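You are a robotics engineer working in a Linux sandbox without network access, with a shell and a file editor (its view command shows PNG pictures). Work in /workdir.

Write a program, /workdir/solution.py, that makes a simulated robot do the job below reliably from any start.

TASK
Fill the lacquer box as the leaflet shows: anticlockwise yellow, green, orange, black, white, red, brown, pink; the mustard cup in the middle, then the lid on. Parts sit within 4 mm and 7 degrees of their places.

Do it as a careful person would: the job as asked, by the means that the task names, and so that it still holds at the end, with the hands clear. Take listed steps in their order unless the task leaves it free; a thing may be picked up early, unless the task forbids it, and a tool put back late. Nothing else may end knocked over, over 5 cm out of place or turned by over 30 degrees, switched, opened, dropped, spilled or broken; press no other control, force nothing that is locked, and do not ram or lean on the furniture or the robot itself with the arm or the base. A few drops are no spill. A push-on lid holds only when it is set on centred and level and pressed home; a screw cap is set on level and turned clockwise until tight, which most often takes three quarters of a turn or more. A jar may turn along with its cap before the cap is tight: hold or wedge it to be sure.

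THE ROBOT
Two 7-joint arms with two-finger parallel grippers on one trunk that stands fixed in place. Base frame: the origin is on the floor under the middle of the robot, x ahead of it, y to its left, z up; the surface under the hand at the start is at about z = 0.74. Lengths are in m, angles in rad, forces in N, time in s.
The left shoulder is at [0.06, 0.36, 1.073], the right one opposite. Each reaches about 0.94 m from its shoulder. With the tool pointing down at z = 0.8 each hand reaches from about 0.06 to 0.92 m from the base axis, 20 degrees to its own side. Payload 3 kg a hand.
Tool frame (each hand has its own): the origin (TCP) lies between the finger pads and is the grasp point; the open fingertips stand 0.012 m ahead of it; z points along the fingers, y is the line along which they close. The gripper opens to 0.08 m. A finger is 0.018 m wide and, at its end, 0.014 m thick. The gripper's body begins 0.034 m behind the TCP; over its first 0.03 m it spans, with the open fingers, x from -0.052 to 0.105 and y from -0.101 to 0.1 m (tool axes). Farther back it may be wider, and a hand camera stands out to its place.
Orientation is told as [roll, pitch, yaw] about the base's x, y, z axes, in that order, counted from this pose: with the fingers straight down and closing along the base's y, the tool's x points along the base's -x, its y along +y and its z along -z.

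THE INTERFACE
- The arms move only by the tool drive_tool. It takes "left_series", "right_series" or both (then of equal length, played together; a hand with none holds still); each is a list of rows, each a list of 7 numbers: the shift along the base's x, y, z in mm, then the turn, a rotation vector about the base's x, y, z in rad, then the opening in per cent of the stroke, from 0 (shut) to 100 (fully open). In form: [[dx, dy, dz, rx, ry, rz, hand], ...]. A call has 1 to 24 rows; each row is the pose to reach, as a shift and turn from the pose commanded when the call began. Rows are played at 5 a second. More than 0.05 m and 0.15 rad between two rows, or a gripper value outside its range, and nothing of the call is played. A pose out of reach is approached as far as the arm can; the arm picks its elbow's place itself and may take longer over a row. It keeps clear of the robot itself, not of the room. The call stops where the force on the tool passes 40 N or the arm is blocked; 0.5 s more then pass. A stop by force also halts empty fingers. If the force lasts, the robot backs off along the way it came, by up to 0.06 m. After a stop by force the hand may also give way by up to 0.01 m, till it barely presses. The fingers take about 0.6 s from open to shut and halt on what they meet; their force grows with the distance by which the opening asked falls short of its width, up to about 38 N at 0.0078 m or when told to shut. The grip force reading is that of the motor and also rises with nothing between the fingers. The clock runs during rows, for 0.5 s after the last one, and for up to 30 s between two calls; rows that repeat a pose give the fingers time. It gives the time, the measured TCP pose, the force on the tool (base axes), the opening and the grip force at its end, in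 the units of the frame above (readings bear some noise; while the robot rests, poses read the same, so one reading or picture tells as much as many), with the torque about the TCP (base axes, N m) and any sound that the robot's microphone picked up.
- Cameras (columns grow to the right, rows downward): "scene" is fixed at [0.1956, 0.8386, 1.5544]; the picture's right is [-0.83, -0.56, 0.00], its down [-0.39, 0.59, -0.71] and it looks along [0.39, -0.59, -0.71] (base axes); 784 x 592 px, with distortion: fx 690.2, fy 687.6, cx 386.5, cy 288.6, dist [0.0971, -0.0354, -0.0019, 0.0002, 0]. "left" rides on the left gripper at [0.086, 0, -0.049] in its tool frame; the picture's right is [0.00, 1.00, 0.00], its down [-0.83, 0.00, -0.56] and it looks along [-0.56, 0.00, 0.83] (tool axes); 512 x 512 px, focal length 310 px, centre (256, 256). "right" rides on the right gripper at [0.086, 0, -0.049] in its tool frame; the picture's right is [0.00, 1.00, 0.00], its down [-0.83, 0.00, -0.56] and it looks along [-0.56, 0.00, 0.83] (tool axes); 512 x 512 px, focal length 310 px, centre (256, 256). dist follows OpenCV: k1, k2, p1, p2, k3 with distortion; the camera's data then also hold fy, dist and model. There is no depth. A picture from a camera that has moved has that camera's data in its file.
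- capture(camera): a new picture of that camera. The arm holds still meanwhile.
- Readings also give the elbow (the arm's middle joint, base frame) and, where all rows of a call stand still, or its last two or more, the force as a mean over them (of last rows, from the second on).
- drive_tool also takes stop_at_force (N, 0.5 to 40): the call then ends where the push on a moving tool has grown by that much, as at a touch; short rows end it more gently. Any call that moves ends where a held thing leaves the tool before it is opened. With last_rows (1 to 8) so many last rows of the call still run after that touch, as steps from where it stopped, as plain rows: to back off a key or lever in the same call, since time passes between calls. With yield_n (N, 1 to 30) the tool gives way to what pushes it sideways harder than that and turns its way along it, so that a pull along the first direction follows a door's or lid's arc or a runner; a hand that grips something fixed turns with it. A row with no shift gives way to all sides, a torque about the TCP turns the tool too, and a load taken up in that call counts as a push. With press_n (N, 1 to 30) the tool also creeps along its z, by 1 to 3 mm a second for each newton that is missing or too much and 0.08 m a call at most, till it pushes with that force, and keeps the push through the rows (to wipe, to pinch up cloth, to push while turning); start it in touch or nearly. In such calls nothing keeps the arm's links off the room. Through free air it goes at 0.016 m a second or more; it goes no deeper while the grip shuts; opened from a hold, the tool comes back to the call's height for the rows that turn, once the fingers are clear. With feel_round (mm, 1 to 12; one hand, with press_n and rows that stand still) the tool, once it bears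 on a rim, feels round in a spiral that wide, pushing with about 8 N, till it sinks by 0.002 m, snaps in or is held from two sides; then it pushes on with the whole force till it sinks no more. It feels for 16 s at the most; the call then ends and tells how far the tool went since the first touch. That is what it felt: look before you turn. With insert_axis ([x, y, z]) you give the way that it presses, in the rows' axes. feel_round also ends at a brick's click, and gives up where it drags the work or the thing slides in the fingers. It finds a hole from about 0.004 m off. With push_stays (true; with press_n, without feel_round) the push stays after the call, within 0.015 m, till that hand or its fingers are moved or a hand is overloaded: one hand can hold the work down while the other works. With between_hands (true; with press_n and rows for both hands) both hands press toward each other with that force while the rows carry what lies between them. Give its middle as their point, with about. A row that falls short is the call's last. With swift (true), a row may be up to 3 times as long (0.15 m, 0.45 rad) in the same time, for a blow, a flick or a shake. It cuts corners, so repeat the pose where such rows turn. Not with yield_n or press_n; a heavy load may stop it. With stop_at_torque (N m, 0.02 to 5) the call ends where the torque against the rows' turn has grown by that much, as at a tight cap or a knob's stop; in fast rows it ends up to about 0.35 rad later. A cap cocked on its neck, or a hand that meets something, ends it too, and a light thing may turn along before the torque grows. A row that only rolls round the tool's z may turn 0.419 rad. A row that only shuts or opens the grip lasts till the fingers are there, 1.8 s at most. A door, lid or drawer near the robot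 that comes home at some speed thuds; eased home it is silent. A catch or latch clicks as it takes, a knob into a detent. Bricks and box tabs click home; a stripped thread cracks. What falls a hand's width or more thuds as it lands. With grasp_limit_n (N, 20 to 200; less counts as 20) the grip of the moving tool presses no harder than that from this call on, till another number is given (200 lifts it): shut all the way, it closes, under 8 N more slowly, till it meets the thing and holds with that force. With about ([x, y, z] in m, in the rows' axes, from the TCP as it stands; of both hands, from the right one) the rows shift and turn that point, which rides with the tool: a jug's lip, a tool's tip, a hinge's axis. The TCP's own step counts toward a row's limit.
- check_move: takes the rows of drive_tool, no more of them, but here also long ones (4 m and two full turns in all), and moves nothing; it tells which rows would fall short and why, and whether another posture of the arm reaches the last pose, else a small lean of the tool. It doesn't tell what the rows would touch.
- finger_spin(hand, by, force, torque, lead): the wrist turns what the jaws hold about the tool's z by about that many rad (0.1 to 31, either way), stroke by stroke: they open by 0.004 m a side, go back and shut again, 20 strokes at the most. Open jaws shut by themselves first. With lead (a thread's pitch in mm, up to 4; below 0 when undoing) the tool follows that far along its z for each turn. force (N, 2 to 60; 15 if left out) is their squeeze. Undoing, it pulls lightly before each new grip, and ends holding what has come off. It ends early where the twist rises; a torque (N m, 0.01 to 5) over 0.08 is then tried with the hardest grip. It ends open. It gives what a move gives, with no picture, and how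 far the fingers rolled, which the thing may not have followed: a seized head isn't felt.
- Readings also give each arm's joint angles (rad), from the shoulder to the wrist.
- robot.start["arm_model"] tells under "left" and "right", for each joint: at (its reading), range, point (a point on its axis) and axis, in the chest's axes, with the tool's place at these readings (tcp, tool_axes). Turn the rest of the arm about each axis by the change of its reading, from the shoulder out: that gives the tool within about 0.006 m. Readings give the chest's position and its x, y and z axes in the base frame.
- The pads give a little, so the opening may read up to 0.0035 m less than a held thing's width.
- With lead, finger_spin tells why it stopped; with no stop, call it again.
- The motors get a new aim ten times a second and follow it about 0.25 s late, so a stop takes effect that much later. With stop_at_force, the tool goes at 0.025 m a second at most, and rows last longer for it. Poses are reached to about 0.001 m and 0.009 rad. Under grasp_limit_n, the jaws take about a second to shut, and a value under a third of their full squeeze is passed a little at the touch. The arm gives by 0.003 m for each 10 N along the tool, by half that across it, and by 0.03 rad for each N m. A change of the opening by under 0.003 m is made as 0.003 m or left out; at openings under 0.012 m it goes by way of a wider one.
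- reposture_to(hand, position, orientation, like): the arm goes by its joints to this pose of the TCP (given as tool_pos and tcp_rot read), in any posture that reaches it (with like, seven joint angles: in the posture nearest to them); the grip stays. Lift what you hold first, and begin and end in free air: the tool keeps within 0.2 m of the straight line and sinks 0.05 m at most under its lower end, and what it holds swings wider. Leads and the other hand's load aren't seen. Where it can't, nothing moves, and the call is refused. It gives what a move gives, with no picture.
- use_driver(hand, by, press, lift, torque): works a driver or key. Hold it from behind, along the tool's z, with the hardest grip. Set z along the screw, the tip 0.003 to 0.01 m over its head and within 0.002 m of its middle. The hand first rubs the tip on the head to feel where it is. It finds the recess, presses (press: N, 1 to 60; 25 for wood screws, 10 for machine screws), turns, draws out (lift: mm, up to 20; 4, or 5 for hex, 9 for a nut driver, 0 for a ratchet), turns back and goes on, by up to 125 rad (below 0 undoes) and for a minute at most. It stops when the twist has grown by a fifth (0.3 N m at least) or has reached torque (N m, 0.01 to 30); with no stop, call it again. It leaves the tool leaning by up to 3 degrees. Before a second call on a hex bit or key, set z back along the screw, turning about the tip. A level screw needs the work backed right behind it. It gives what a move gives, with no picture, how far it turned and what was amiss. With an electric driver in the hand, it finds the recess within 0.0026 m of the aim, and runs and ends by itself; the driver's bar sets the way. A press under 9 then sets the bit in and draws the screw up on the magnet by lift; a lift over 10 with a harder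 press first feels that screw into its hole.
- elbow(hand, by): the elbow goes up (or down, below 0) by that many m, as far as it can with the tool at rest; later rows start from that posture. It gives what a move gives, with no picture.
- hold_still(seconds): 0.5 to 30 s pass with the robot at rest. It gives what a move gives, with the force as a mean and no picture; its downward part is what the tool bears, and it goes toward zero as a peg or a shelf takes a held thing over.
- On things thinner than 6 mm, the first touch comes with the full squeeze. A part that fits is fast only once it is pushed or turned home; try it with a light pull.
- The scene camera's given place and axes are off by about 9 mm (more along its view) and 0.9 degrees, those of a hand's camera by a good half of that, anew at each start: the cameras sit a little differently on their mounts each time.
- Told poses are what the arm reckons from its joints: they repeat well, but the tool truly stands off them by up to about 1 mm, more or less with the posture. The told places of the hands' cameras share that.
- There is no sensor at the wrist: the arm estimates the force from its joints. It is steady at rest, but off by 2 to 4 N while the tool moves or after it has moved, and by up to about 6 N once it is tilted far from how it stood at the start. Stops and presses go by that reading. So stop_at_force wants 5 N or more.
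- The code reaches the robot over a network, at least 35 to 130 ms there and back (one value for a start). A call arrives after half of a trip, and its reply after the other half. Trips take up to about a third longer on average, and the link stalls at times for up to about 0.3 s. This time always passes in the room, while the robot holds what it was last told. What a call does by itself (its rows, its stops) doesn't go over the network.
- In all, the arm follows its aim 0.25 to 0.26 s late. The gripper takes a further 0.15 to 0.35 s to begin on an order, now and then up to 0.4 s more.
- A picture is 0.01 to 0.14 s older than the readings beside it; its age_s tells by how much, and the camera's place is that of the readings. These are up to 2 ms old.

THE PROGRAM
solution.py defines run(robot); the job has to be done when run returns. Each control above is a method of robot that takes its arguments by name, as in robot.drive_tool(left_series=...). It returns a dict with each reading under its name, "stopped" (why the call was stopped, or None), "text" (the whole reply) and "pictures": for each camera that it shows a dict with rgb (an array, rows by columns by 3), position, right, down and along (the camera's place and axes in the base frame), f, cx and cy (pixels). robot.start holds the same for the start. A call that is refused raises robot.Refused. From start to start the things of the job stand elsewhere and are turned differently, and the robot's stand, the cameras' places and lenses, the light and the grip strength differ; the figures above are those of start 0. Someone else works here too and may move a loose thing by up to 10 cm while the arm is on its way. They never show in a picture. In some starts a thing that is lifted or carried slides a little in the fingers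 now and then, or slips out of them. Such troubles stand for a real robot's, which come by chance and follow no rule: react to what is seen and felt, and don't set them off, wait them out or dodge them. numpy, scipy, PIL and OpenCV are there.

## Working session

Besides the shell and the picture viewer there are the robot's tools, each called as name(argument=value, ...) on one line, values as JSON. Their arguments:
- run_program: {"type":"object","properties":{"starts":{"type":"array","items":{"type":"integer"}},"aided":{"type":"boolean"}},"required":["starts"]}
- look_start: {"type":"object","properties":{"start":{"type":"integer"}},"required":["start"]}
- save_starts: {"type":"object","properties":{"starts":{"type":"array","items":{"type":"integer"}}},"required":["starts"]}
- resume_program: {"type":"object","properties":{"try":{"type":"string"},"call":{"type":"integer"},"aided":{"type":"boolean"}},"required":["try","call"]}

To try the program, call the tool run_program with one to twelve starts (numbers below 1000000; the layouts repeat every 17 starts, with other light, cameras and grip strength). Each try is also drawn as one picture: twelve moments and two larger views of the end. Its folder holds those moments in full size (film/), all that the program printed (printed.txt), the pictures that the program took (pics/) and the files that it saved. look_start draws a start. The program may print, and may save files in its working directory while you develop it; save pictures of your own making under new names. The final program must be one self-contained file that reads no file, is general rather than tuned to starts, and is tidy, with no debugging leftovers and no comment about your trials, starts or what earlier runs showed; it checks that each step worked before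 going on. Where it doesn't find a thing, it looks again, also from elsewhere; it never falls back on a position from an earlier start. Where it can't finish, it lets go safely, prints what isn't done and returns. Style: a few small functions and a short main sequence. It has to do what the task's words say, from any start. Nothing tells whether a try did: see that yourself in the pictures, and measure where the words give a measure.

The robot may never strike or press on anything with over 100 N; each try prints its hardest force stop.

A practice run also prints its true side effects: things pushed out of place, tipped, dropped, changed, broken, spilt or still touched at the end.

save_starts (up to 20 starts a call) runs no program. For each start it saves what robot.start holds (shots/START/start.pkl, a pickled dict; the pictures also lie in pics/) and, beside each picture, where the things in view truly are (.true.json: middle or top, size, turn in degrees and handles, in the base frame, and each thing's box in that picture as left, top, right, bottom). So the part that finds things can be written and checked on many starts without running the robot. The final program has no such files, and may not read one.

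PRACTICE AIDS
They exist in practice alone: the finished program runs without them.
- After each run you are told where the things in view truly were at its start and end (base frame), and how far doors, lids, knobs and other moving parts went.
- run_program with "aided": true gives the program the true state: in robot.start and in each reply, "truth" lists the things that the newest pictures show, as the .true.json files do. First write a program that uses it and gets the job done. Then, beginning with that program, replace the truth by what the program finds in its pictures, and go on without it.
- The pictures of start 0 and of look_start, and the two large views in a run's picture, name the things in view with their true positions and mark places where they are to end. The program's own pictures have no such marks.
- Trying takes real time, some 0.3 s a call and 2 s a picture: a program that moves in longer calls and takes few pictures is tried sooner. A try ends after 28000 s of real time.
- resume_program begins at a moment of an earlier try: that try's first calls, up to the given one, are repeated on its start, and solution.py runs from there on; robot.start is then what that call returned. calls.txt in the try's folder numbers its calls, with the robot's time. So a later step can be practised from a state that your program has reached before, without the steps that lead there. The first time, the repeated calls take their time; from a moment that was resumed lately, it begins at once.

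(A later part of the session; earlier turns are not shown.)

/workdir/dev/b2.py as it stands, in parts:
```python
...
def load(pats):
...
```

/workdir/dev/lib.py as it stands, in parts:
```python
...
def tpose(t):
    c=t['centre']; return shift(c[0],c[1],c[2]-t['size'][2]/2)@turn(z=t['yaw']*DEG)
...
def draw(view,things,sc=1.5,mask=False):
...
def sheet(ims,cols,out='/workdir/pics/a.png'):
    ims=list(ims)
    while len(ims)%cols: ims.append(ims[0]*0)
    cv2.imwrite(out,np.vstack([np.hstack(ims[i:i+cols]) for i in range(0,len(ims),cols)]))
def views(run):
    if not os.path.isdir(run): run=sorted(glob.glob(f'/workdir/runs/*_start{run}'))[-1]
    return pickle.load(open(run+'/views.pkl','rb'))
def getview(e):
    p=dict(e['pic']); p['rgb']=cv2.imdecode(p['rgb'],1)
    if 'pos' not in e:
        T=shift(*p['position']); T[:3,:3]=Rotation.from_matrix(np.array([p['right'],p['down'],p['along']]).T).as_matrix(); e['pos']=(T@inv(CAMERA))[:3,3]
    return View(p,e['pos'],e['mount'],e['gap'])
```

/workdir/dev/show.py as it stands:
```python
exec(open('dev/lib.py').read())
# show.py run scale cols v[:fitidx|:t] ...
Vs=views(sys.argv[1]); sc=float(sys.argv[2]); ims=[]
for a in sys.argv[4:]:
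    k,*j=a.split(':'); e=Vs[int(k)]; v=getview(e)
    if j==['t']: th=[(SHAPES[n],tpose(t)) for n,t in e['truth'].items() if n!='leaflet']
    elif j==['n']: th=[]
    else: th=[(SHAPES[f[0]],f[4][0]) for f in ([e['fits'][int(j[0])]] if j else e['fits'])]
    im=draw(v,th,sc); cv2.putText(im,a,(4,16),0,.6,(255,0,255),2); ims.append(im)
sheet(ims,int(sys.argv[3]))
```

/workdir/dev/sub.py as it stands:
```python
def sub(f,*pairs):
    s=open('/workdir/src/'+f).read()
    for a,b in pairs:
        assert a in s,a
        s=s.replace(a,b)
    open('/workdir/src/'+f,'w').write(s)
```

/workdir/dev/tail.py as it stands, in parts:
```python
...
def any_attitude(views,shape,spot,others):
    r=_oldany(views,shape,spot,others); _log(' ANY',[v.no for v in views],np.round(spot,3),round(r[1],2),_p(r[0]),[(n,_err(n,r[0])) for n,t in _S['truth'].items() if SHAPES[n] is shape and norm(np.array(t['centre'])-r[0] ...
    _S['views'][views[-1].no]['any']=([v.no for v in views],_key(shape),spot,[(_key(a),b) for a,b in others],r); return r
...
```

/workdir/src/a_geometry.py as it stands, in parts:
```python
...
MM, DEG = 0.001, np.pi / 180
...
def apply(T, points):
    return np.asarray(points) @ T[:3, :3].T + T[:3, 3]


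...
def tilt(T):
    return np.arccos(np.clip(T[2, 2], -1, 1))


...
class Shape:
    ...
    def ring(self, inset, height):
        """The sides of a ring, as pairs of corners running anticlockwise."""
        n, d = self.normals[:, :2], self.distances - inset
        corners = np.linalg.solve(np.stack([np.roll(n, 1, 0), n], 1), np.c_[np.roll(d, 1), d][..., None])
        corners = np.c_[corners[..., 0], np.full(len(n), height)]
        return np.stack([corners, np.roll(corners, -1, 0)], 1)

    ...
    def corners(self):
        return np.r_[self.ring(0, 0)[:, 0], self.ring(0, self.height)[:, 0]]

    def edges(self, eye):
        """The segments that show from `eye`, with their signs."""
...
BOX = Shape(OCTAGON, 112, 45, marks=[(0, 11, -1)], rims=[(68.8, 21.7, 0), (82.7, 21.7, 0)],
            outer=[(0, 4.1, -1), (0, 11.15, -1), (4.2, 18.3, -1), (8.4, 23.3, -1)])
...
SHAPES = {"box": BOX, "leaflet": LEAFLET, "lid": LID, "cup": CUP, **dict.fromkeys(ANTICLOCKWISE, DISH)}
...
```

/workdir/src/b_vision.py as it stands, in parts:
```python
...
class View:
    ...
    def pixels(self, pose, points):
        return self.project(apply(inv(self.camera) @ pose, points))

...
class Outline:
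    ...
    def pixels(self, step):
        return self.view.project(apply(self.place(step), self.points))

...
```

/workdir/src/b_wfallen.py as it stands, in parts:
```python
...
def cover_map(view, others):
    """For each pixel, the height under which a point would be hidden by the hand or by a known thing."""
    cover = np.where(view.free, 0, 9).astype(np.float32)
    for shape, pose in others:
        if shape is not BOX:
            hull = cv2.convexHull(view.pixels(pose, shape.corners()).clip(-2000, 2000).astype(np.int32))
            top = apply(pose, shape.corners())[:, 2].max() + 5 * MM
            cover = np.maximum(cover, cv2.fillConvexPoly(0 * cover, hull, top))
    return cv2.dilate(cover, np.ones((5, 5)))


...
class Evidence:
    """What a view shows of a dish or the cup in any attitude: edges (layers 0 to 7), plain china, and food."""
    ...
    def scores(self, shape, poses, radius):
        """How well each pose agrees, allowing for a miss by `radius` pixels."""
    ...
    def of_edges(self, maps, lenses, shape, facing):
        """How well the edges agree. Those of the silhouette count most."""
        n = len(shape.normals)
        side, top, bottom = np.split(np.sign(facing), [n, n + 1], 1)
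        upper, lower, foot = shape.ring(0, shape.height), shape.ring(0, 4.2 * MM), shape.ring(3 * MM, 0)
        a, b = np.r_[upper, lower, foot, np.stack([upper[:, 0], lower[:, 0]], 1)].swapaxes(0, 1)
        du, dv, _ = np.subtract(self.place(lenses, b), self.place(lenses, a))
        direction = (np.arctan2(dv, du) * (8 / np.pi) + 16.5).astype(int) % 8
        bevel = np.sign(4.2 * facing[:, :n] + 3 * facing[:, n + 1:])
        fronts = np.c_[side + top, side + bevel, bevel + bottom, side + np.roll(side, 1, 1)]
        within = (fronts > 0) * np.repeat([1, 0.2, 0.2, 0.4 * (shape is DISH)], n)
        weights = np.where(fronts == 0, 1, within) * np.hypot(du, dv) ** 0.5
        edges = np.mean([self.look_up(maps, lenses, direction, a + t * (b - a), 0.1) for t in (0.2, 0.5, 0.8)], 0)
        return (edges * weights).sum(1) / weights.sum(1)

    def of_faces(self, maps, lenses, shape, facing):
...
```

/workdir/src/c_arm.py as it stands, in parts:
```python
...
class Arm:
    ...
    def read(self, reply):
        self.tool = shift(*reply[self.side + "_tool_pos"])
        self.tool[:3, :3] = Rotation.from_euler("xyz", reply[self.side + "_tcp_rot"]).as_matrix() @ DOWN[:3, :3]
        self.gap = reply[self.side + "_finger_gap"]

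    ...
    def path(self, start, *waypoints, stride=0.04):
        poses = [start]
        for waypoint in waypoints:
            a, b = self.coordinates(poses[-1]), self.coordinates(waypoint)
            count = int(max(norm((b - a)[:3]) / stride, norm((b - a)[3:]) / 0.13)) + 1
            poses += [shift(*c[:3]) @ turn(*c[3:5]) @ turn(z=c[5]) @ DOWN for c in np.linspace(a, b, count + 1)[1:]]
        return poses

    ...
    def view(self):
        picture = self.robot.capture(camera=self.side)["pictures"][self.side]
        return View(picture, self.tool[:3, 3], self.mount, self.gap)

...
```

```bash
cd /workdir && F='refresh.*True\|discover\|hover z\|force on the tool changed\|lowered\|held .* q\|found'; for s in 15 16 7; do echo == $s; grep -v "$F" runs/013_start$s/log.txt | grep -v "cost 0\.[0-9].*spot False\|END.*True\|EVENT\|move left False {} off\|left the tool" | cut -c1-190 | head -48; done
```

```text
== 15
[7 10s] mount_from_fingers [-1.4 -3.3 13.3] [-0.18  0.02 -0.19] 0.79
[13 19s] mount_from_fingers [-4.2 -0.3 -2.1] [-0.12  0.1   0.28] 0.97
[19 32s] mount_from_box [-4.2  0.2 -2.4] [0.25 0.1  0.29] 0.99 (705.2,274.7,749.1 y-0.0 t0.0) err(0.2,-0.3,0.1 y-0.0 t0)
[36 75s] PLAN yellow left cost 1.0 grip (0.0,0.0,30.0 y-10.0 t0.0) open 0.072 hand (704.9,1.7,778.5 y-10.2 t0.1) spot False
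[39 84s]   v15 refresh orange False q1.00 s0.99 v0.36 (588.6,0.4,738.0 y-0.1 t2.0) err(0.7,-3.1,-11.0 y-0.1 t0) 
[46 95s] DROP yellow ([0.705, 0.001, 0.764], -11.0, 0) from box [  -0. -274.]
[47 95s] END yellow seated False (272.3,72.2,45.0 y80.3 t0.1)
[54 116s]   v20 refresh pink False q1.00 s0.99 v0.36 (821.9,2.8,748.4 y0.0 t0.0) err(-0.1,-0.2,-0.6 y0.0 t0) 
[68 146s]   v25 refresh cup False q0.95 s0.75 v0.53 (680.4,86.6,748.7 y4.0 t0.0) err(-0.6,-0.4,-0.3 y-0.0 t0) 
[76 160s] DROP orange ([0.751, 0.127, 0.777], 29.0, 90) from box [  46. -148.]
[77 160s] END orange seated False (-14.6,-90.8,70.7 y29.0 t19.3)
[83 172s]  ANY [29, 30, 31] [0.69  0.111] 0.67 (743.3,139.7,776.9 y28.6 t89.7) [('orange', 'err(-0.5,-0.5,0.0 y-0.4 t90)')] [('orange', [0.751, 0.127, 0.777], 90)]
[83 172s] PLAN orange left cost 8.2 grip (11.2,20.6,15.0 y160.0 t90.0) open 0.052 hand (760.3,132.0,797.6 y-151.4 t20.1) spot (427.0,225.0,782.9 y-100.0 t90.0)
[90 191s]   held orange True gap 0.0299
[93 198s]   held orange True gap 0.0299
[97 206s] END orange seated False (-278.4,21.9,23.9 y-99.6 t90.5)
[103 220s]  ANY [37, 38, 39] [0.427 0.225] 0.75 (439.3,225.6,764.7 y-67.5 t89.7) [('orange', 'err(0.1,0.6,-0.2 y-67.5 t90)')] [('orange', [0.439, 0.24, 0.765], 90)]
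[103 220s] PLAN orange left cost 4.5 grip (13.0,-5.2,15.0 y-22.0 t90.0) open 0.080 hand (439.2,240.5,778.8 y-89.6 t0.4) spot (440.7,240.0,759.4 y0.0 t30.0)
[110 236s]   held orange True gap 0.0595
[112 240s]   held orange True gap 0.0578
[116 247s] END orange seated False (-269.4,32.1,-18.8 y15.0 t0.1)
[139 285s] DROP white ([0.606, 0.172, 0.777], 151.0, 90) from box [-100. -103.]
[140 285s] END white seated False (-109.4,214.2,59.6 y62.1 t7.8)
[146 297s]  ANY [54, 55, 56] [0.564 0.165] 0.79 (613.4,185.4,776.0 y152.4 t90.8) [('white', 'err(0.2,0.2,-1.2 y1.4 t90)')] [('white', [0.606, 0.172, 0.777], 90)]
[146 297s] PLAN white left cost 6.5 grip (28.2,-20.6,15.0 y-180.0 t90.0) open 0.052 hand (581.0,185.6,796.0 y-28.5 t1.2) spot (441.8,255.0,767.5 y120.0 t90.0)
[153 313s]   held white True gap 0.0299
[155 316s]   held white True gap 0.0299
[159 323s] END white seated False (-19.2,336.1,8.8 y29.4 t90.2)
[165 336s]  ANY [62, 63, 64] [0.442 0.255] 0.72 (445.7,254.3,765.9 y113.0 t90.4) [('white', 'err(-0.2,0.3,0.8 y-67.0 t90)')] [('white', [0.446, 0.239, 0.765], 90)]
[165 336s] PLAN white right cost 4.5 grip (13.0,-5.2,15.0 y-22.0 t90.0) open 0.080 hand (445.7,239.2,779.8 y90.6 t0.6) spot (441.6,242.3,759.4 y-30.0 t30.0)
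[173 357s]   held white True gap 0.0592
[175 362s]   held white True gap 0.0592
[179 368s] END white seated False (-39.5,334.7,-18.1 y-100.2 t0.2)
[208 427s] PLAN green right cost 0.8 grip (0.0,0.0,30.0 y0.0 t6.0) open 0.072 hand (820.3,-85.1,779.8 y-0.1 t6.1) spot (445.3,120.0,740.0 y0.0 t0.0)
[211 434s]   v80 refresh red False q0.96 s0.69 v0.12 (714.8,-150.3,740.7 y-67.4 t14.6) err(1.0,-4.1,-7.7 y-1.4 t12) 
[222 454s] END green seated False (-73.2,-220.0,-19.1 y44.9 t0.1)
[233 476s] DROP green ([0.613, 0.167, 0.777], -40.0, 90) from box [ -92. -108.]
[234 476s] END green seated False (-19.0,-99.4,57.7 y6.9 t13.1)
[240 489s]  ANY [89, 90, 91] [0.57  0.167] 0.68 (623.3,178.5,775.6 y-39.5 t91.1) [('green', 'err(0.9,-0.2,-1.7 y0.5 t90)')] [('green', [0.613, 0.167, 0.777], 90)]
[240 489s] PLAN green left cost 6.8 grip (-11.2,20.6,15.0 y40.0 t90.0) open 0.052 hand (605.1,173.4,796.0 y-39.3 t39.4) spot (423.0,215.0,773.3 y-100.0 t90.0)
[246 505s]   move left False {'stride': 0.003, 'stop_at_force': 8} off (14.8,-0.2,18.5 y0.2 t0.3) F [-0.5, -0.4, 1.1]
[246 505s] END green seated False (10.4,-53.3,17.0 y5.5 t91.0)
[246 505s] PLAN green left cost 7.5 grip (-11.2,20.6,15.0 y30.0 t90.0) open 0.052 hand (605.1,173.4,796.0 y-39.1 t29.4) spot (424.7,215.0,778.7 y-90.0 t90.0)
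[252 512s]   move left False {'stride': 0.003, 'stop_at_force': 8} off (11.8,0.6,20.6 y0.0 t0.3) F [1.6, 1.1, 0.1]
[252 512s] END green seated False (10.4,-53.3,17.0 y5.5 t91.0)
[252 512s] PLAN green left cost 8.2 grip (-11.2,20.6,15.0 y20.0 t90.0) open 0.052 hand (605.1,173.4,796.0 y-39.0 t19.4) spot (426.9,215.0,782.9 y-80.0 t90.0)
[258 519s]   move left False {'stride': 0.003, 'stop_at_force': 8} off (7.7,0.4,21.6 y0.2 t0.2) F [1.1, 0.0, 1.3]
[258 519s] END green seated False (10.4,-53.3,17.0 y5.5 t91.0)
== 16
[7 11s] mount_from_fingers [ 2.9  3.6 -2.1] [-0.52  0.24  0.02] 0.91
[13 20s] mount_from_fingers [-8.1  1.2  5.4] [-0.07 -0.15  0.02] 0.91
[19 33s] mount_from_box [-8.   1.7  5.2] [ 0.3  -0.15  0.04] 0.96 (705.4,224.2,749.4 y-0.0 t0.0) err(0.4,-0.8,0.4 y-0.0 t0)
[36 73s] PLAN yellow left cost 1.7 grip (-5.9,-1.0,30.0 y10.0 t0.0) open 0.072 hand (697.2,-48.3,779.1 y10.1 t0.1) spot False
[39 82s]   v15 refresh red False q1.00 s0.84 v0.59 (705.3,-168.0,749.3 y-74.6 t0.3) err(0.2,-0.9,0.3 y0.4 t0) 
[89 165s] PLAN green right cost 0.0 grip (0.0,0.0,30.0 y0.0 t0.0) open 0.072 hand (820.4,-134.4,777.4 y-0.0 t0.1) spot (445.1,80.0,740.0 y0.0 t0.0)
[92 173s]   v35 refresh red False q1.00 s0.83 v0.20 (704.1,-170.5,740.2 y-75.1 t0.1) err(-0.8,-3.5,-8.8 y-0.1 t0) 
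[94 175s] END green seated False (336.1,-98.6,-10.1 y45.1 t0.2)
[94 175s] PLAN green right cost 0.8 grip (0.0,0.0,30.0 y0.0 t6.0) open 0.072 hand (821.7,-134.2,779.0 y0.0 t5.9) spot (445.1,80.0,740.0 y0.0 t0.0)
[96 177s]   v37 refresh red False q0.00 s-1.00 v0.00 (703.4,-167.4,740.0 y-74.6 t0.0) err(-1.6,-0.4,-9.0 y0.4 t0) 
[103 188s]   move right False {} off (304.5,-176.6,-35.3 y-0.5 t0.5) F [-1.3, -0.9, -1.2]
[103 188s] DROP green ([0.819, -0.133, 0.764], 0.0, 0) from box [ 114. -358.]
[104 188s] END green seated False (325.9,-101.1,30.8 y44.5 t0.6)
[106 190s] PLAN green right cost 0.0 grip (0.0,0.0,30.0 y180.0 t0.0) open 0.072 hand (817.6,-133.7,779.5 y179.8 t0.1) spot (445.1,80.0,740.0 y-180.0 t0.0)
[121 220s] END green seated False (-81.7,-214.2,-19.5 y-135.3 t0.3)
[136 251s] PLAN black left cost 1.5 grip (0.0,0.0,30.0 y180.0 t12.0) open 0.072 hand (822.3,38.5,779.0 y-179.9 t12.1) spot False
[149 274s] PLAN red right cost 0.0 grip (0.0,0.0,30.0 y0.0 t0.0) open 0.072 hand (705.6,-167.3,777.4 y-74.7 t0.3) spot (445.5,40.0,740.0 y0.0 t0.0)
[158 293s]   call right [] F [-1.0, -0.4, -2.4]
[158 293s]   move right False {} off (3.2,-25.5,1.4 y-6.2 t1.4) F [-1.0, -0.4, -2.4]
[160 297s] DROP red ([0.656, 0.092, 0.777], -5.0, 90) from box [ -49. -132.]
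[161 297s] END red seated False (-103.9,231.6,60.4 y-141.1 t15.6)
[167 308s]  ANY [61, 62, 63] [0.667 0.039] 0.6 (656.8,107.9,773.7 y-4.1 t91.8) [('red', 'err(-0.3,0.9,-3.8 y0.9 t90)')] [('red', [0.656, 0.092, 0.777], 90)]
[167 308s] PLAN red left cost 9.5 grip (-11.2,20.6,15.0 y170.0 t90.0) open 0.040 hand (644.5,93.1,793.8 y176.1 t10.2) spot (422.3,145.0,785.8 y-110.0 t90.0)
[171 327s]   v64 refresh cup False q0.89 s0.81 v0.24 (728.8,17.8,740.5 y-6.8 t0.0) err(-2.3,-5.2,-8.5 y0.0 t0) 
[176 334s]   held red True gap 0.0297
[179 341s]   held red True gap 0.0297
[184 350s] END red seated False (144.4,328.6,26.1 y115.5 t90.3)
[190 362s]  ANY [69, 70, 71] [0.422 0.145] 0.66 (454.0,145.1,764.4 y-69.1 t90.2) [('red', 'err(0.2,0.1,-0.7 y-68.1 t90)')] [('red', [0.454, 0.16, 0.765], 90)]
[190 362s] PLAN red left cost 4.5 grip (13.0,-5.2,15.0 y-22.0 t90.0) open 0.080 hand (454.1,160.1,778.3 y-90.7 t0.4) spot (440.8,160.0,759.4 y0.0 t30.0)
[197 380s]   held red True gap 0.0596
[199 385s]   held red True gap 0.0574
[203 391s] END red seated False (140.9,304.7,-18.2 y-115.6 t0.1)
[217 416s] PLAN pink right cost 1.5 grip (0.0,0.0,30.0 y0.0 t12.0) open 0.072 hand (822.1,-48.0,779.4 y-0.0 t11.9) spot (445.6,120.0,740.0 y0.0 t0.0)
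[220 424s]   v82 refresh cup False q0.92 s0.72 v0.23 (730.8,22.8,748.5 y2.0 t0.2) err(-0.1,-0.2,-0.5 y-0.0 t0) 
[228 438s] DROP pink ([0.642, 0.155, 0.804], -7.0, 0) from box [-64. -69.]
[229 438s] END pink seated False (93.2,146.1,60.4 y110.9 t18.3)
[236 455s]  ANY [86, 87, 88] [0.692 0.106] 0.62 (642.6,152.5,790.6 y-6.8 t3.0) [('green', 'err(-12.5,-19.8,31.5 y38.2 t0)'), ('pink', 'err(0.5,-1.8,1.5 y0.2 t0)')] []
[236 455s] PLAN pink None
[236 455s] PLAN green None
[236 455s] PLAN yellow left cost 0.0 grip (0.0,0.0,30.0 y0.0 t0.0) open 0.072 hand (633.4,225.3,790.7 y-90.3 t0.1) spot (445.6,240.0,740.0 y0.0 t0.0)
[238 474s]   v89 refresh pink False q0.50 s0.33 v0.53 (649.0,152.6,780.5 y-0.4 t10.1) err(5.6,-4.6,-8.7 y6.6 t0) 
[246 490s] DROP yellow ([0.708, 0.081, 0.777], 22.0, 90) from box [   2. -143.]
[247 490s] END yellow seated False (39.6,20.7,58.1 y106.7 t14.2)
[253 501s]  ANY [93, 94, 95] [0.654 0.185] 0.64 (703.5,94.1,775.9 y21.5 t90.4) [('yellow', 'err(1.0,-0.9,-1.2 y-0.5 t90)')] [('yellow', [0.708, 0.081, 0.777], 90), ('pink', [0.635, 0.104, 0.
[253 501s] PLAN yellow left cost 9.2 grip (-11.2,20.6,15.0 y160.0 t90.0) open 0.040 hand (698.6,75.9,796.4 y-158.5 t20.0) spot (422.8,145.0,784.5 y-105.0 t90.0)
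[255 513s]   v96 refresh pink False q0.52 s0.33 v0.44 (635.1,157.0,764.9 y7.9 t10.4) err(-1.9,51.2,2.6 y56.9 t90) 
[260 520s]   held yellow True gap 0.0297
[263 526s]   held yellow True gap 0.0297
== 7
[7 11s] mount_from_fingers [ 3.7  4.9 -1.9] [-0.02 -0.17 -0.11] 0.93
[13 20s] mount_from_fingers [-2.2  1.6 14.9] [ 0.14 -0.17  0.28] 0.81
[19 33s] mount_from_box [-1.9  1.6 14.9] [ 0.17 -0.3   0.33] 0.91 (655.1,124.6,749.2 y-0.0 t0.0) err(0.1,-0.4,0.2 y-0.0 t0)
[30 60s] PLAN yellow right cost 0.0 grip (0.0,0.0,30.0 y0.0 t0.0) open 0.072 hand (668.3,-160.6,778.5 y88.3 t0.1) spot (395.1,40.0,740.0 y0.0 t0.0)
[32 67s]   v12 refresh red False q1.00 s0.98 v0.38 (662.1,-266.2,748.1 y85.1 t0.0) err(0.1,0.8,-0.9 y0.1 t0) 
[43 87s] END yellow seated False (83.8,-187.5,-19.9 y89.5 t0.3)
[46 95s]   v17 refresh white False q0.91 s0.64 v0.64 (488.4,-43.7,748.7 y61.4 t0.3) err(0.4,-0.6,-0.3 y0.4 t0) 
[55 111s]   move left False {'stride': 0.003, 'stop_at_force': 14} off (-0.2,0.6,1.6 y0.3 t0.1) F [-0.6, -1.2, 2.1]
[60 118s]   v22 refresh white False q0.96 s0.84 v0.45 (488.5,-42.7,747.5 y61.3 t0.2) err(0.4,0.2,-1.5 y0.3 t0) 
[80 153s] DROP white ([0.727, 0.124, 0.774], 90.0, 0) from box [72. -1.]
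[81 153s] END white seated False (-39.6,57.0,41.3 y0.1 t0.2)
[95 187s] DROP brown ([0.551, 0.028, 0.777], -34.0, 90) from box [-104.  -97.]
[96 187s] END brown seated False (97.7,206.0,69.1 y172.9 t3.1)
[103 203s]  ANY [36, 37, 38] [ 0.558 -0.009] 0.69 (560.1,40.2,775.8 y-34.1 t89.7) [('brown', 'err(0.7,-0.2,-1.1 y-0.1 t90)')] [('brown', [0.551, 0.028, 0.777], 90)]
[103 203s] PLAN brown right cost 6.8 grip (-11.2,20.6,15.0 y40.0 t90.0) open 0.052 hand (542.5,34.1,796.5 y-33.9 t39.9) spot (373.0,95.0,773.3 y-100.0 t90.0)
[110 220s]   held brown True gap 0.0296
[112 224s]   held brown True gap 0.0296
[116 232s] END brown seated False (282.1,102.5,12.6 y79.6 t89.8)
[122 244s]  ANY [44, 45, 46] [0.373 0.095] 0.66 (369.5,95.0,765.4 y-111.7 t89.5) [('brown', 'err(0.7,0.0,0.5 y68.3 t90)')] [('brown', [0.369, 0.08, 0.765], 90)]
[122 244s] PLAN brown right cost 4.5 grip (-13.0,-5.2,15.0 y-158.0 t90.0) open 0.080 hand (369.8,80.2,779.5 y90.7 t0.6) spot (390.6,80.0,759.4 y-180.0 t30.0)
[129 265s]   held brown True gap 0.0588
[131 270s]   held brown True gap 0.0575
[135 276s] END brown seated False (264.3,113.4,-19.7 y-16.2 t0.0)
[149 301s] PLAN green right cost 0.0 grip (0.0,0.0,30.0 y180.0 t0.0) open 0.072 hand (751.3,-265.8,778.5 y-55.0 t0.2) spot (395.3,-40.0,740.0 y-180.0 t0.0)
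[152 308s]   v57 refresh pink False q0.92 s0.62 v0.51 (772.3,-147.0,748.4 y0.0 t0.3) err(0.2,-0.1,-0.6 y0.0 t0) 
[159 322s]   move right False {} off (-0.1,0.2,0.4 y0.2 t0.1) F [0.4, 0.1, 0.3]
[159 322s] DROP green ([0.415, -0.053, 0.755], 177.0, 0) from box [-240. -178.]
[160 322s] END green seated False (1.1,-212.5,31.5 y-134.7 t0.1)
[177 354s] PLAN black left cost 1.5 grip (0.0,0.0,30.0 y180.0 t12.0) open 0.072 hand (772.3,-59.7,779.0 y179.9 t12.1) spot False
[188 380s] DROP black ([0.655, 0.116, 0.793], -79.0, 90) from box [-0. -8.]
[189 380s] END black seated False (-38.0,0.2,71.2 y152.4 t6.9)
[196 396s]  ANY [71, 72, 73] [0.68  0.046] 0.78 (640.6,111.9,793.5 y-158.4 t89.6) [('black', 'err(0.3,-0.7,0.6 y-79.4 t90)')] [('black', [0.655, 0.116, 0.793], 90)]
[196 396s] PLAN black left cost 3.7 grip (13.7,-2.7,15.0 y-11.0 t90.0) open 0.080 hand (655.1,115.8,807.6 y-167.2 t2.2) spot (390.5,120.0,759.4 y0.0 t30.0)
[205 425s]   held black True gap 0.0565
[208 432s]   held black True gap 0.0565
[213 441s] END black seated False (-193.3,253.1,-18.6 y-41.0 t0.0)
[226 462s] PLAN red right cost 0.0 grip (0.0,0.0,30.0 y0.0 t0.0) open 0.072 hand (662.4,-266.8,778.3 y85.0 t0.3) spot (395.4,-80.0,740.0 y0.0 t0.0)
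[240 488s] END red seated False (39.6,400.4,-19.3 y-135.2 t0.2)
[251 510s] DROP red ([0.438, -0.055, 0.755], 17.0, 0) from box [-217. -180.]
[252 510s] END red seated False (38.0,386.1,41.8 y-106.6 t0.2)
[271 552s] PLAN pink right cost 0.0 grip (0.0,0.0,30.0 y0.0 t0.0) open 0.072 hand (772.0,-147.4,778.8 y-0.1 t0.2) spot (395.3,0.0,740.0 y0.0 t0.0)
[281 574s]   move right False {} off (34.5,-13.7,0.4 y-0.2 t0.3) F [1.3, 0.1, 0.6]
[281 574s] DROP pink ([0.504, -0.043, 0.764], 0.0, 0) from box [-151. -168.]
[282 574s] END pink seated False (229.2,75.5,47.3 y134.9 t0.3)
[307 619s] DROP cup ([0.655, 0.123, 0.788], -6.0, 90) from box [-0. -1.]
[308 619s] END cup seated False (-11.4,-79.1,42.3 y126.9 t0.6)
[315 634s]  ANY [113, 114, 115] [0.644 0.045] 0.69 (654.3,100.2,787.7 y178.3 t89.5) [('cup', 'err(0.4,0.1,-0.1 y0.0 t90)')] [('cup', [0.655, 0.123, 0.788], 90)]
[315 634s] PLAN cup None
```

```bash
cd /workdir && tail -12 runs/013_start7/log.txt | cut -c1-200; echo; sed -n '/DROP pink/,$p' runs/013_start16/log.txt | grep -v "hover z" | cut -c1-200 | head -70; echo; sed -n '/DROP green/,$p' runs/013_start15/log.txt | cut -c1-200 | head -16;  python3 dev/show.py runs/013_start15 0.75 4 89:n 91:n 92:n 93:n
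```

```text
[313 630s]  v114 discover left: ['cup']
[315 634s]  v115 discover left: ['cup']
[315 634s]  ANY [113, 114, 115] [0.644 0.045] 0.69 (654.3,100.2,787.7 y178.3 t89.5) [('cup', 'err(0.4,0.1,-0.1 y0.0 t90)')] [('cup', [0.655, 0.123, 0.788], 90)]
[315 634s] PLAN cup None
[315 634s] PLAN orange None
[315 634s] PLAN green None
[315 634s] PLAN black None
[315 634s] PLAN white None
[315 634s] PLAN yellow None
[315 634s] PLAN pink None
[315 634s] PLAN red None
[315 634s] PLAN brown None

[228 438s] DROP pink ([0.642, 0.155, 0.804], -7.0, 0) from box [-64. -69.]
[229 438s] EVENT slip pink
[229 438s] EVENT deliver pink
[229 438s] END pink seated False (93.2,146.1,60.4 y110.9 t18.3)
[232 446s]  v86 discover left: ['pink']
[234 450s]  v87 discover left: ['pink']
[236 455s]  v88 discover left: ['pink']
[236 455s]  ANY [86, 87, 88] [0.692 0.106] 0.62 (642.6,152.5,790.6 y-6.8 t3.0) [('green', 'err(-12.5,-19.8,31.5 y38.2 t0)'), ('pink', 'err(0.5,-1.8,1.5 y0.2 t0)')] []
[236 455s] PLAN pink None
[236 455s] PLAN green None
[236 455s] PLAN yellow left cost 0.0 grip (0.0,0.0,30.0 y0.0 t0.0) open 0.072 hand (633.4,225.3,790.7 y-90.3 t0.1) spot (445.6,240.0,740.0 y0.0 t0.0)
[238 474s]   v89 refresh yellow True q0.99 s0.78 v0.89 (633.4,224.0,759.7 y-89.3 t0.1) err(0.4,0.1,0.7 y-0.3 t0) 
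[238 474s]   v89 refresh pink False q0.50 s0.33 v0.53 (649.0,152.6,780.5 y-0.4 t10.1) err(5.6,-4.6,-8.7 y6.6 t0) 
[240 476s]   v90 refresh yellow True q0.93 s0.82 v0.89 (633.3,224.4,759.6 y-89.3 t0.1) err(0.3,0.4,0.6 y-0.3 t0) 
[243 481s]   v91 held yellow q0.92 s0.72 v0.58 gap 0.0546 change (0.1,0.0,-0.4 y-0.4 t0.3) at (633.1,224.2,759.4 y-89.6 t0.1) err(0.1,0.2,0.4 y-0.6 t0)
[246 490s] DROP yellow ([0.708, 0.081, 0.777], 22.0, 90) from box [   2. -143.]
[247 490s] EVENT slip yellow
[247 490s] EVENT deliver yellow
[247 490s] END yellow seated False (39.6,20.7,58.1 y106.7 t14.2)
[249 491s]  v93 discover left: ['yellow']
[251 496s]  v94 discover left: ['yellow']
[253 501s]  v95 discover left: ['yellow']
[253 501s]  ANY [93, 94, 95] [0.654 0.185] 0.64 (703.5,94.1,775.9 y21.5 t90.4) [('yellow', 'err(1.0,-0.9,-1.2 y-0.5 t90)')] [('yellow', [0.708, 0.081, 0.777], 90), ('pink', [0.635, 0.104, 0.777], 90)]
[253 501s] PLAN yellow left cost 9.2 grip (-11.2,20.6,15.0 y160.0 t90.0) open 0.040 hand (698.6,75.9,796.4 y-158.5 t20.0) spot (422.8,145.0,784.5 y-105.0 t90.0)
[255 513s]   v96 refresh cup True q0.95 s0.81 v0.94 (731.4,22.1,749.7 y1.3 t0.2) err(0.4,-0.8,0.7 y0.0 t0) 
[255 513s]   v96 refresh pink False q0.52 s0.33 v0.44 (635.1,157.0,764.9 y7.9 t10.4) err(-1.9,51.2,2.6 y56.9 t90) 
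[260 520s]   held yellow True gap 0.0297
[263 526s]   held yellow True gap 0.0297
[265 533s]   lowered (0.4,0.2,0.3 y0.4 t0.3)
[268 537s] END yellow seated False (79.1,-210.1,25.3 y-14.4 t90.2)
[270 539s]  v101 discover left: ['yellow']
[272 543s]  v102 discover left: ['yellow']
[274 549s]  v103 discover left: ['yellow']
[274 549s]  ANY [101, 102, 103] [0.423 0.145] 0.66 (442.9,145.2,763.6 y-66.9 t90.3) [('yellow', 'err(0.7,-0.8,-1.4 y-66.9 t90)')] [('yellow', [0.442, 0.161, 0.765], 90), ('pink', [0.635, 0.104, 0.777]
[274 549s] PLAN yellow left cost 4.5 grip (13.0,-5.2,15.0 y-22.0 t90.0) open 0.080 hand (442.8,160.3,777.6 y-89.4 t0.5) spot (441.0,160.0,759.4 y0.0 t30.0)
[281 564s]   held yellow True gap 0.0594
[283 568s]   held yellow True gap 0.0582
[284 571s]   lowered (-0.9,1.0,-1.6 y0.2 t0.0)
[287 574s]   v108 refresh yellow True q1.00 s0.87 v1.00 (440.9,169.1,739.6 y14.4 t0.0) err(-1.1,-0.9,-0.4 y0.4 t0) 
[287 574s] END yellow seated False (55.3,-192.1,-20.0 y104.4 t0.0)
[287 574s] PLAN pink left cost 2.3 grip (0.0,0.0,30.0 y20.0 t0.0) open 0.080 hand (634.9,158.6,790.3 y13.5 t0.2) spot False
[289 578s]   v109 refresh pink False q0.34 s0.07 v0.40 (635.3,158.1,759.8 y-6.7 t0.0) err(0.3,54.1,-2.2 y42.3 t90) 
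[289 578s] EVENT approach pink
[289 578s] END pink seated False (96.6,69.1,0.5 y128.5 t0.2)
[291 580s]  v110 discover left: ['pink']
[293 583s]  v111 discover left: ['pink']
[295 588s]  v112 discover left: ['pink']
[295 588s]  ANY [110, 111, 112] [0.635 0.158] 0.57 (565.3,220.3,768.5 y-36.3 t174.2) [] [('pink', [0.635, 0.104, 0.777], 90)]
[295 588s] PLAN pink None
[295 588s] PLAN green left cost 0.0 grip (0.0,0.0,30.0 y0.0 t0.0) open 0.072 hand (654.4,173.8,790.4 y-45.5 t0.1) spot (445.6,320.0,740.0 y0.0 t0.0)
[297 596s]   v113 refresh green True q1.00 s0.73 v0.88 (653.5,173.1,758.5 y-45.5 t0.0) err(-1.5,-0.9,-0.5 y-0.5 t0) 
[299 598s]   v114 refresh green True q1.00 s0.83 v0.88 (653.6,173.2,758.0 y-45.5 t0.1) err(-1.4,-0.8,-1.0 y-0.5 t0) 
[302 603s]   v115 held green q0.94 s0.66 v0.58 gap 0.0546 change (-0.4,0.1,-0.4 y-0.1 t0.5) at (653.9,173.0,757.7 y-45.6 t0.2) err(-1.1,-1.0,-1.3 y-0.6 t0)
[304 606s]   v116 held green q0.89 s0.67 v0.75 gap 0.0546 change (0.8,-0.4,-6.3 y0.2 t0.6) at (446.1,319.6,795.4 y0.1 t0.4) err(-0.0,-0.3,-1.6 y0.1 t0)
[305 611s]   lowered (-0.0,0.2,-1.0 y0.2 t0.4)
[308 614s]   v117 refresh green True q1.00 s0.88 v1.00 (445.2,320.5,739.2 y0.0 t0.2) err(-0.8,-0.5,-0.8 y0.0 t0) 
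[308 614s] END green seated False (-252.1,-43.6,-20.4 y45.0 t0.1)
[308 614s] PLAN pink None

[233 476s] DROP green ([0.613, 0.167, 0.777], -40.0, 90) from box [ -92. -108.]
[234 476s] EVENT slip green
[234 476s] EVENT deliver green
[234 476s] END green seated False (-19.0,-99.4,57.7 y6.9 t13.1)
[236 479s]  v89 discover left: ['green']
[238 483s]  v90 discover left: ['green']
[240 489s]  v91 discover left: ['green']
[240 489s]  ANY [89, 90, 91] [0.57  0.167] 0.68 (623.3,178.5,775.6 y-39.5 t91.1) [('green', 'err(0.9,-0.2,-1.7 y0.5 t90)')] [('green', [0.613, 0.167, 0.777], 90)]
[240 489s] PLAN green left cost 6.8 grip (-11.2,20.6,15.0 y40.0 t90.0) open 0.052 hand (605.1,173.4,796.0 y-39.3 t39.4) spot (423.0,215.0,773.3 y-100.0 t90.0)
[242 500s]   v92 refresh cup True q0.98 s0.77 v0.89 (681.5,86.1,748.6 y-3.5 t0.2) err(0.5,-0.8,-0.4 y-0.0 t0) 
[245 503s]   call left ['stopped in row 7 (left hand): the force on the tool changed by as much as was asked; the commanded pose now li'] F [-0.6, -0.1, 1.0]
[246 505s]   move left False {'stride': 0.003, 'stop_at_force': 8} off (14.8,-0.2,18.5 y0.2 t0.3) F [-0.5, -0.4, 1.1]
[246 505s] EVENT approach green
[246 505s] END green seated False (10.4,-53.3,17.0 y5.5 t91.0)
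[246 505s] PLAN green left cost 7.5 grip (-11.2,20.6,15.0 y30.0 t90.0) open 0.052 hand (605.1,173.4,796.0 y-39.1 t29.4) spot (424.7,215.0,778.7 y-90.0 t90.0)
[248 507s]   v94 refresh cup True q0.94 s0.73 v0.91 (681.7,85.8,748.6 y-3.9 t0.2) err(0.6,-1.1,-0.4 y0.0 t0) 
```

View /workdir/pics/a.png

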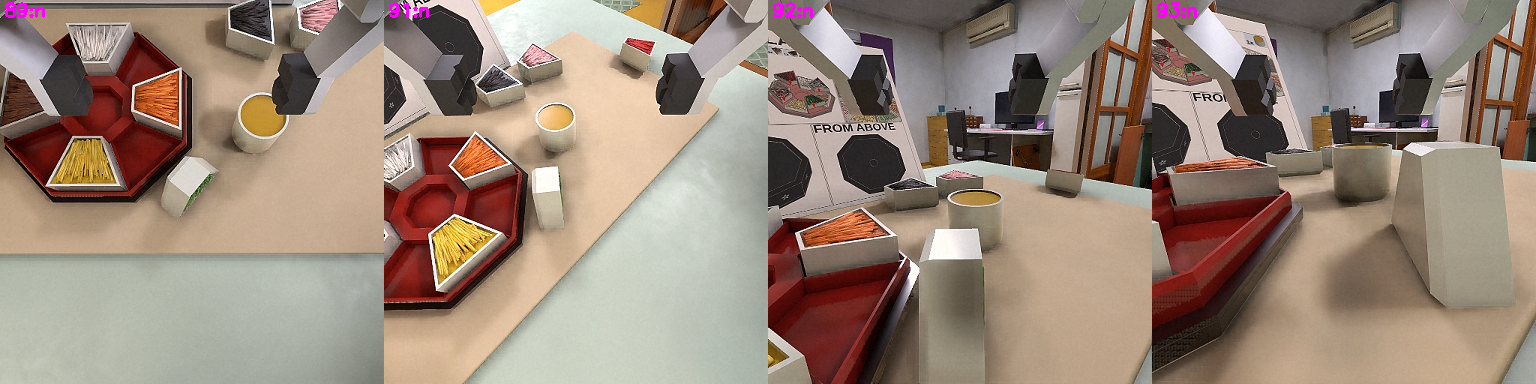

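```bash
cd /workdir && cat > dev/t13.py <<'E'
exec(open('dev/lib.py').read())
Vs=views(sys.argv[1]); ims=[]
for k in sys.argv[2:]:
    nos,key,spot,oth,(P,sc)=Vs[int(k)]['any']; oth=[(SHAPES[a],b) for a,b in oth]; sh=SHAPES[key]
    for n in nos:
        v=getview(Vs[n]); im=draw(v,[],1)
        print(n,Evidence(v,oth).scores(sh,P[None],0),Evidence(v,oth).scores(sh,P[None],2))
        q=511-v.pixels(P,np.r_[sh.ring(0,sh.height),sh.ring(0,0)])
        for k,(a,b) in enumerate(q): cv2.line(im,tuple((a*16).astype(int).tolist()),tuple((b*16).astype(int).tolist()),(0,0,255) if k<len(q)/2 else (255,255,0),1,cv2.LINE_AA,4)
        ims.append(im)
sheet(ims,3)
E
python3 dev/t13.py runs/013_start16 112
```

```text
110 [0.58013658] [0.56264916]
111 [0.62783547] [0.63187265]
112 [0.49403077] [0.47754919]
```

View /workdir/pics/a.png

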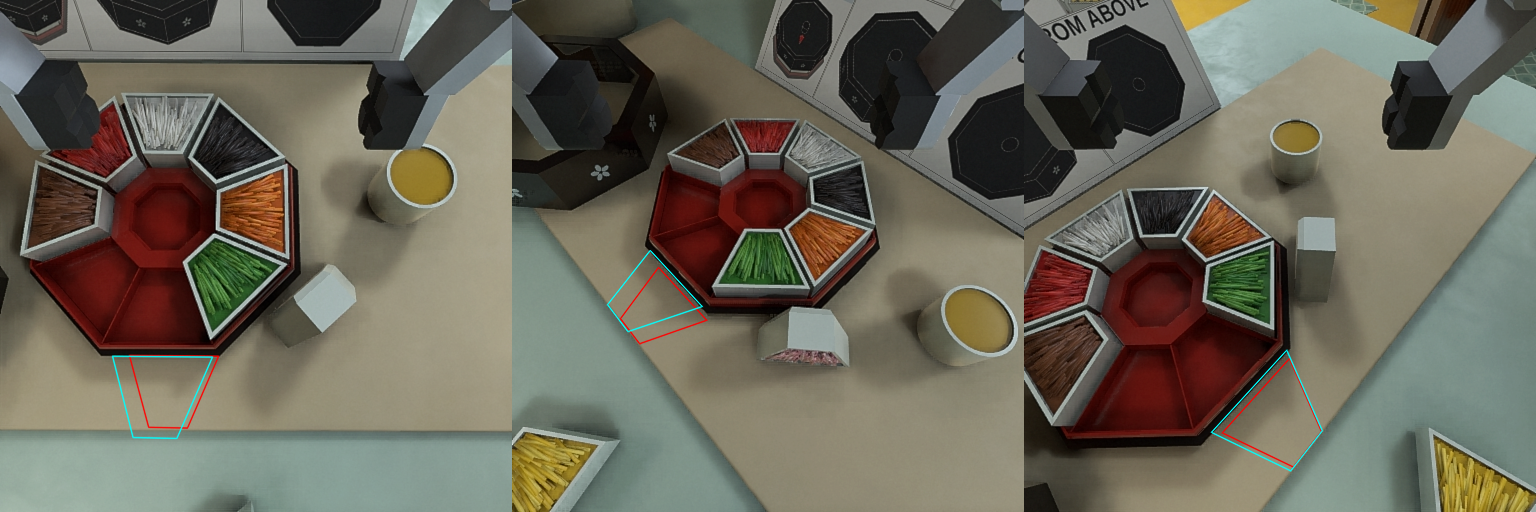

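```bash
cd /workdir && cat > dev/mkany.py <<'E'
exec(open('dev/lib.py').read())
cases=[]
for d in sorted(glob.glob('runs/01[1-9]_*')+glob.glob('runs/0[2-9]*')):
    if not os.path.exists(d+'/views.pkl'): continue
    Vs=views(d); T={}; seen=[]
    for k,e in enumerate(Vs):
        T.update(e['truth'])
        if 'any' not in e: continue
        nos,key,spot,oth,(P,sc)=e['any']; sh=SHAPES[key]
        c=[(n,t) for n,t in T.items() if SHAPES[n] is sh and np.abs(np.array(t['centre'][:2])-spot).max()<0.13 and all(norm(apply(p,[0,0,sh.height/2])-t['centre'])>0.015 for a,p in oth if SHAPES[a] is sh)]
        if len(c)!=1 or any(norm(np.array(c[0][1]['centre'])-s)<0.03 for s in seen): continue
        seen.append(np.array(c[0][1]['centre']))
        cases.append((d[5:],k,[{q:Vs[n][q] for q in('pic','pos','mount','gap')} for n in nos],key,spot,oth,c[0][1]))
old=[('runs/010_start7','white',slice(-4,-1)),('runs/010_start12','red',slice(-4,-1)),('runs/010_start14','white',slice(-4,-1)),('runs/010_start13','orange',slice(-4,-1)),('runs/008_start1','black',slice(53,56)),('runs/010_start12','black',slice(80,83))]
for d,name,sl in old:
    Vs=views(d); T={}
    for e in Vs[:sl.stop]: T.update(e['truth'])
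    oth=[(n,tpose(t)) for n,t in T.items() if n not in (name,'leaflet')]+[('leaflet',max([f for e in Vs for f in e['fits'] if f[0]=='leaflet'],key=lambda f:f[4][1])[4][0])]
    cases.append((d[5:],0,[{q:e[q] for q in('pic','pos','mount','gap') if q in e} for e in Vs[sl]],name,np.array(T[name]['centre'][:2])+.05,oth,T[name]))
pickle.dump(cases,open('dev/any.pkl','wb')); print(len(cases))
E
python3 dev/mkany.py; cat > dev/t14.py <<'E'
import os; os.environ['OMP_NUM_THREADS']=os.environ['OPENBLAS_NUM_THREADS']='1'
exec(open('dev/lib.py').read()); cv2.setNumThreads(1)
exec(sys.argv[1] if len(sys.argv)>1 else '')
BAN=None; _s=Evidence.scores
def scores(s,shape,poses,radius):
    r=_s(s,shape,poses,radius)
    return r if BAN is None else r-(norm((poses@[0,0,shape.height/2,1])[:,:3]-BAN,axis=1)<0.04)
Evidence.scores=scores
def one(c):
    global BAN
    d,k,E,key,spot,oth,t=c; vs=[getview(e) for e in E]; oth=[(SHAPES[a],b) for a,b in oth]; sh=SHAPES[key]
    BAN=None; P,sc=any_attitude(vs,sh,spot,oth); BAN=np.array(t['centre']); Q,fs=any_attitude(vs,sh,spot,oth)
    return f"{d[:3]}/{d[9:]}:{k} {sc:.2f}/{fs:.2f} e{norm(apply(P,[0,0,sh.height/2])-t['centre'])*1e3:.1f} t{tilt(P)/DEG-t.get('tilt',0):.0f}",sc,fs
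import multiprocessing as mp
with mp.get_context('fork').Pool(2) as p: R=p.map(one,pickle.load(open('dev/any.pkl','rb')),1)
for i in range(0,len(R),4): print(' | '.join(r[0].ljust(32) for r in R[i:i+4]))
a=np.array([r[1:] for r in R]); print('true',np.sort(a[:,0])[:4].round(2),a[:,0].mean().round(3),'false',np.sort(a[:,1])[-4:].round(2),a[:,1].mean().round(3),'margin',np.sort(a[:,0]-a[:,1])[:4].round(2))
E
time python3 dev/t14.py
```

```text
25
011/15:32 0.67/0.43 e0.9 t0      | 011/16:68 0.76/0.47 e4.6 t-2     | 011/16:82 0.64/0.48 e0.7 t-1     | 011/7:44 0.84/0.51 e1.0 t1      
011/7:57 0.59/0.46 e0.9 t0       | 011/7:65 0.63/0.45 e1.0 t0       | 011/7:80 0.65/0.48 e1.1 t-0      | 011/7:88 0.74/0.51 e1.9 t1      
011/7:114 0.60/0.52 e2.8 t1      | 011/7:147 0.61/0.52 e1.9 t2      | 013/15:31 0.67/0.45 e0.7 t-0     | 013/15:39 0.75/0.58 e0.7 t-0    
013/15:56 0.79/0.54 e1.2 t1      | 013/16:63 0.60/0.44 e3.9 t2      | 013/16:71 0.66/0.46 e0.7 t0      | 013/16:88 0.62/0.41 e2.4 t3     
013/7:38 0.69/0.50 e1.3 t-0      | 013/7:46 0.66/0.52 e0.9 t-1      | 013/7:73 0.78/0.47 e1.0 t-0      | 010/7:0 0.65/0.43 e1.0 t-0      
010/12:0 0.63/0.38 e0.2 t1       | 010/14:0 0.70/0.37 e0.8 t0       | 010/13:0 0.69/0.38 e1.0 t1       | 008/1:0 0.58/0.48 e1.8 t-0      
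010/12:0 0.59/0.38 e3.2 t4      
true [0.58 0.59 0.59 0.6 ] 0.672 false [0.52 0.52 0.54 0.58] 0.465 margin [0.08 0.09 0.1  0.13]
real	1m50.796s
user	3m29.620s
sys	0m4.676s
```

```bash
cd /workdir && sed -i 's/if len(c)!=1 or any(norm(np.array(c\[0\]\[1\]\[.centre.\])-s)<0.03 for s in seen): continue/if not c or any(norm(np.array(c[0][1]["centre"])-s)<0.02 for s in seen): print("skip",d,k,len(c),end=";") if "013" in d else 0; continue/' dev/mkany.py && python3 dev/mkany.py | tail -c 600; cat > /tmp/e5.py <<'E'
exec(open('/workdir/dev/sub.py').read())
sub('b_wfallen.py',("        return (edges * weights).sum(1) / weights.sum(1)\n","        return (CC(edges) * weights).sum(1) / weights.sum(1)\n"))
open('/workdir/src/b_wfallen.py','a').write("CC=lambda e:e\n")
E
python3 /tmp/e5.py; python3 dev/t14.py 'CC=lambda e:np.tanh(2.5*e)*0.7'
```

```text
skip runs/013_start15 64 1;skip runs/013_start15 91 1;skip runs/013_start16 103 1;skip runs/013_start7 115 1;28
011/15:32 0.72/0.52 e1.1 t1      | 011/16:68 0.80/0.56 e4.2 t-2     | 011/16:82 0.73/0.54 e1.1 t-0     | 011/7:44 0.89/0.56 e0.8 t1      
011/7:57 0.70/0.54 e0.6 t0       | 011/7:65 0.69/0.55 e0.9 t-0      | 011/7:80 0.72/0.55 e1.3 t0       | 011/7:88 0.80/0.58 e1.2 t1      
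011/7:97 0.69/0.60 e0.4 t1       | 011/7:114 0.67/0.61 e1.4 t2      | 011/7:147 0.68/0.55 e1.8 t1      | 013/15:31 0.73/0.51 e0.3 t-1    
013/15:39 0.80/0.62 e0.7 t0      | 013/15:56 0.82/0.59 e0.7 t0      | 013/16:63 0.68/0.53 e5.2 t2      | 013/16:71 0.70/0.53 e1.0 t1     
013/16:88 0.70/0.48 e1.7 t2      | 013/16:95 0.72/0.66 e1.7 t-0     | 013/16:112 0.63/0.61 e2.5 t-0    | 013/7:38 0.74/0.53 e2.5 t-0     
013/7:46 0.73/0.57 e0.6 t1       | 013/7:73 0.78/0.54 e0.6 t-0      | 010/7:0 0.74/0.47 e1.2 t1        | 010/12:0 0.70/0.47 e0.3 t1      
010/14:0 0.73/0.40 e0.9 t-0      | 010/13:0 0.77/0.46 e1.1 t-0      | 008/1:0 0.68/0.54 e1.7 t-0       | 010/12:0 0.69/0.48 e3.1 t5      
true [0.63 0.67 0.68 0.68] 0.729 false [0.61 0.61 0.62 0.66] 0.541 margin [0.02 0.06 0.07 0.09]
```

```bash
cd /workdir && cat > /tmp/e5.py <<'E'
exec(open('/workdir/dev/sub.py').read())
sub('b_wfallen.py',('''        if shape is not BOX:
            hull = cv2.convexHull(view.pixels(pose, shape.corners()).clip(-2000, 2000).astype(np.int32))
''','''        hull = cv2.convexHull(view.pixels(pose, shape.corners()).clip(-2000, 2000).astype(np.int32))
        if shape is BOX:
            if BL: cv2.polylines(cover, view.pixels(pose, shape.edges((inv(pose) @ view.camera)[:3, 3])[0][:8]).clip(-2000, 2000).astype(np.int32), False, 9, BL)
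        else:
'''))
open('/workdir/src/b_wfallen.py','a').write("BL=0\n")
E
python3 /tmp/e5.py; cat >> dev/t14.py <<'E'
C=pickle.load(open('dev/any.pkl','rb')); ims=[]
for i in np.argsort(-a[:,1])[:8]:
    sh=SHAPES[C[i][3]]
    for e in C[i][2]:
        v=getview(e); im=draw(v,[],1); q=511-v.pixels(R[i][3],np.r_[sh.ring(0,sh.height),sh.ring(0,0)])
        for k,(p0,p1) in enumerate(q): cv2.line(im,tuple((p0*16).astype(int).tolist()),tuple((p1*16).astype(int).tolist()),(0,0,255) if k<len(q)/2 else (255,255,0),1,cv2.LINE_AA,4)
        m=np.clip(q.mean((0,1)).astype(int),110,402); im=im[m[1]-110:m[1]+110,m[0]-110:m[0]+110].copy(); cv2.putText(im,R[i][0][:22],(2,12),0,.45,(255,0,255),1); ims.append(im)
sheet(ims,6)
E
sed -i 's/,sc,fs$/,sc,fs,Q/; s/r\[1:\] for r in R/r[1:3] for r in R/' dev/t14.py; python3 dev/t14.py 'CC=lambda e:np.tanh(2.5*e)*0.7;BL=3'
```

```text
011/15:32 0.73/0.52 e0.7 t0      | 011/16:68 0.80/0.50 e3.8 t-2     | 011/16:82 0.73/0.55 e1.2 t-1     | 011/7:44 0.89/0.56 e0.9 t2      
011/7:57 0.69/0.53 e1.8 t0       | 011/7:65 0.69/0.56 e0.8 t-0      | 011/7:80 0.72/0.55 e0.7 t-0      | 011/7:88 0.80/0.58 e1.5 t1      
011/7:97 0.70/0.61 e1.3 t0       | 011/7:114 0.67/0.60 e2.5 t1      | 011/7:147 0.68/0.55 e1.8 t1      | 013/15:31 0.73/0.50 e0.5 t-0    
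013/15:39 0.80/0.62 e0.7 t0      | 013/15:56 0.75/0.59 e1.3 t0      | 013/16:63 0.67/0.51 e4.9 t2      | 013/16:71 0.70/0.53 e1.7 t-0    
013/16:88 0.68/0.49 e2.1 t3      | 013/16:95 0.73/0.65 e1.7 t-0     | 013/16:112 0.62/0.57 e1.5 t0     | 013/7:38 0.71/0.54 e3.3 t-0     
013/7:46 0.73/0.57 e0.6 t1       | 013/7:73 0.78/0.54 e0.8 t-0      | 010/7:0 0.72/0.47 e1.3 t1        | 010/12:0 0.66/0.47 e0.4 t0      
010/14:0 0.71/0.41 e1.2 t0       | 010/13:0 0.75/0.45 e1.2 t1       | 008/1:0 0.67/0.52 e1.6 t-2       | 010/12:0 0.64/0.46 e2.4 t3      
true [0.62 0.64 0.66 0.67] 0.72 false [0.6  0.61 0.62 0.65] 0.535 margin [0.05 0.07 0.08 0.09]
```

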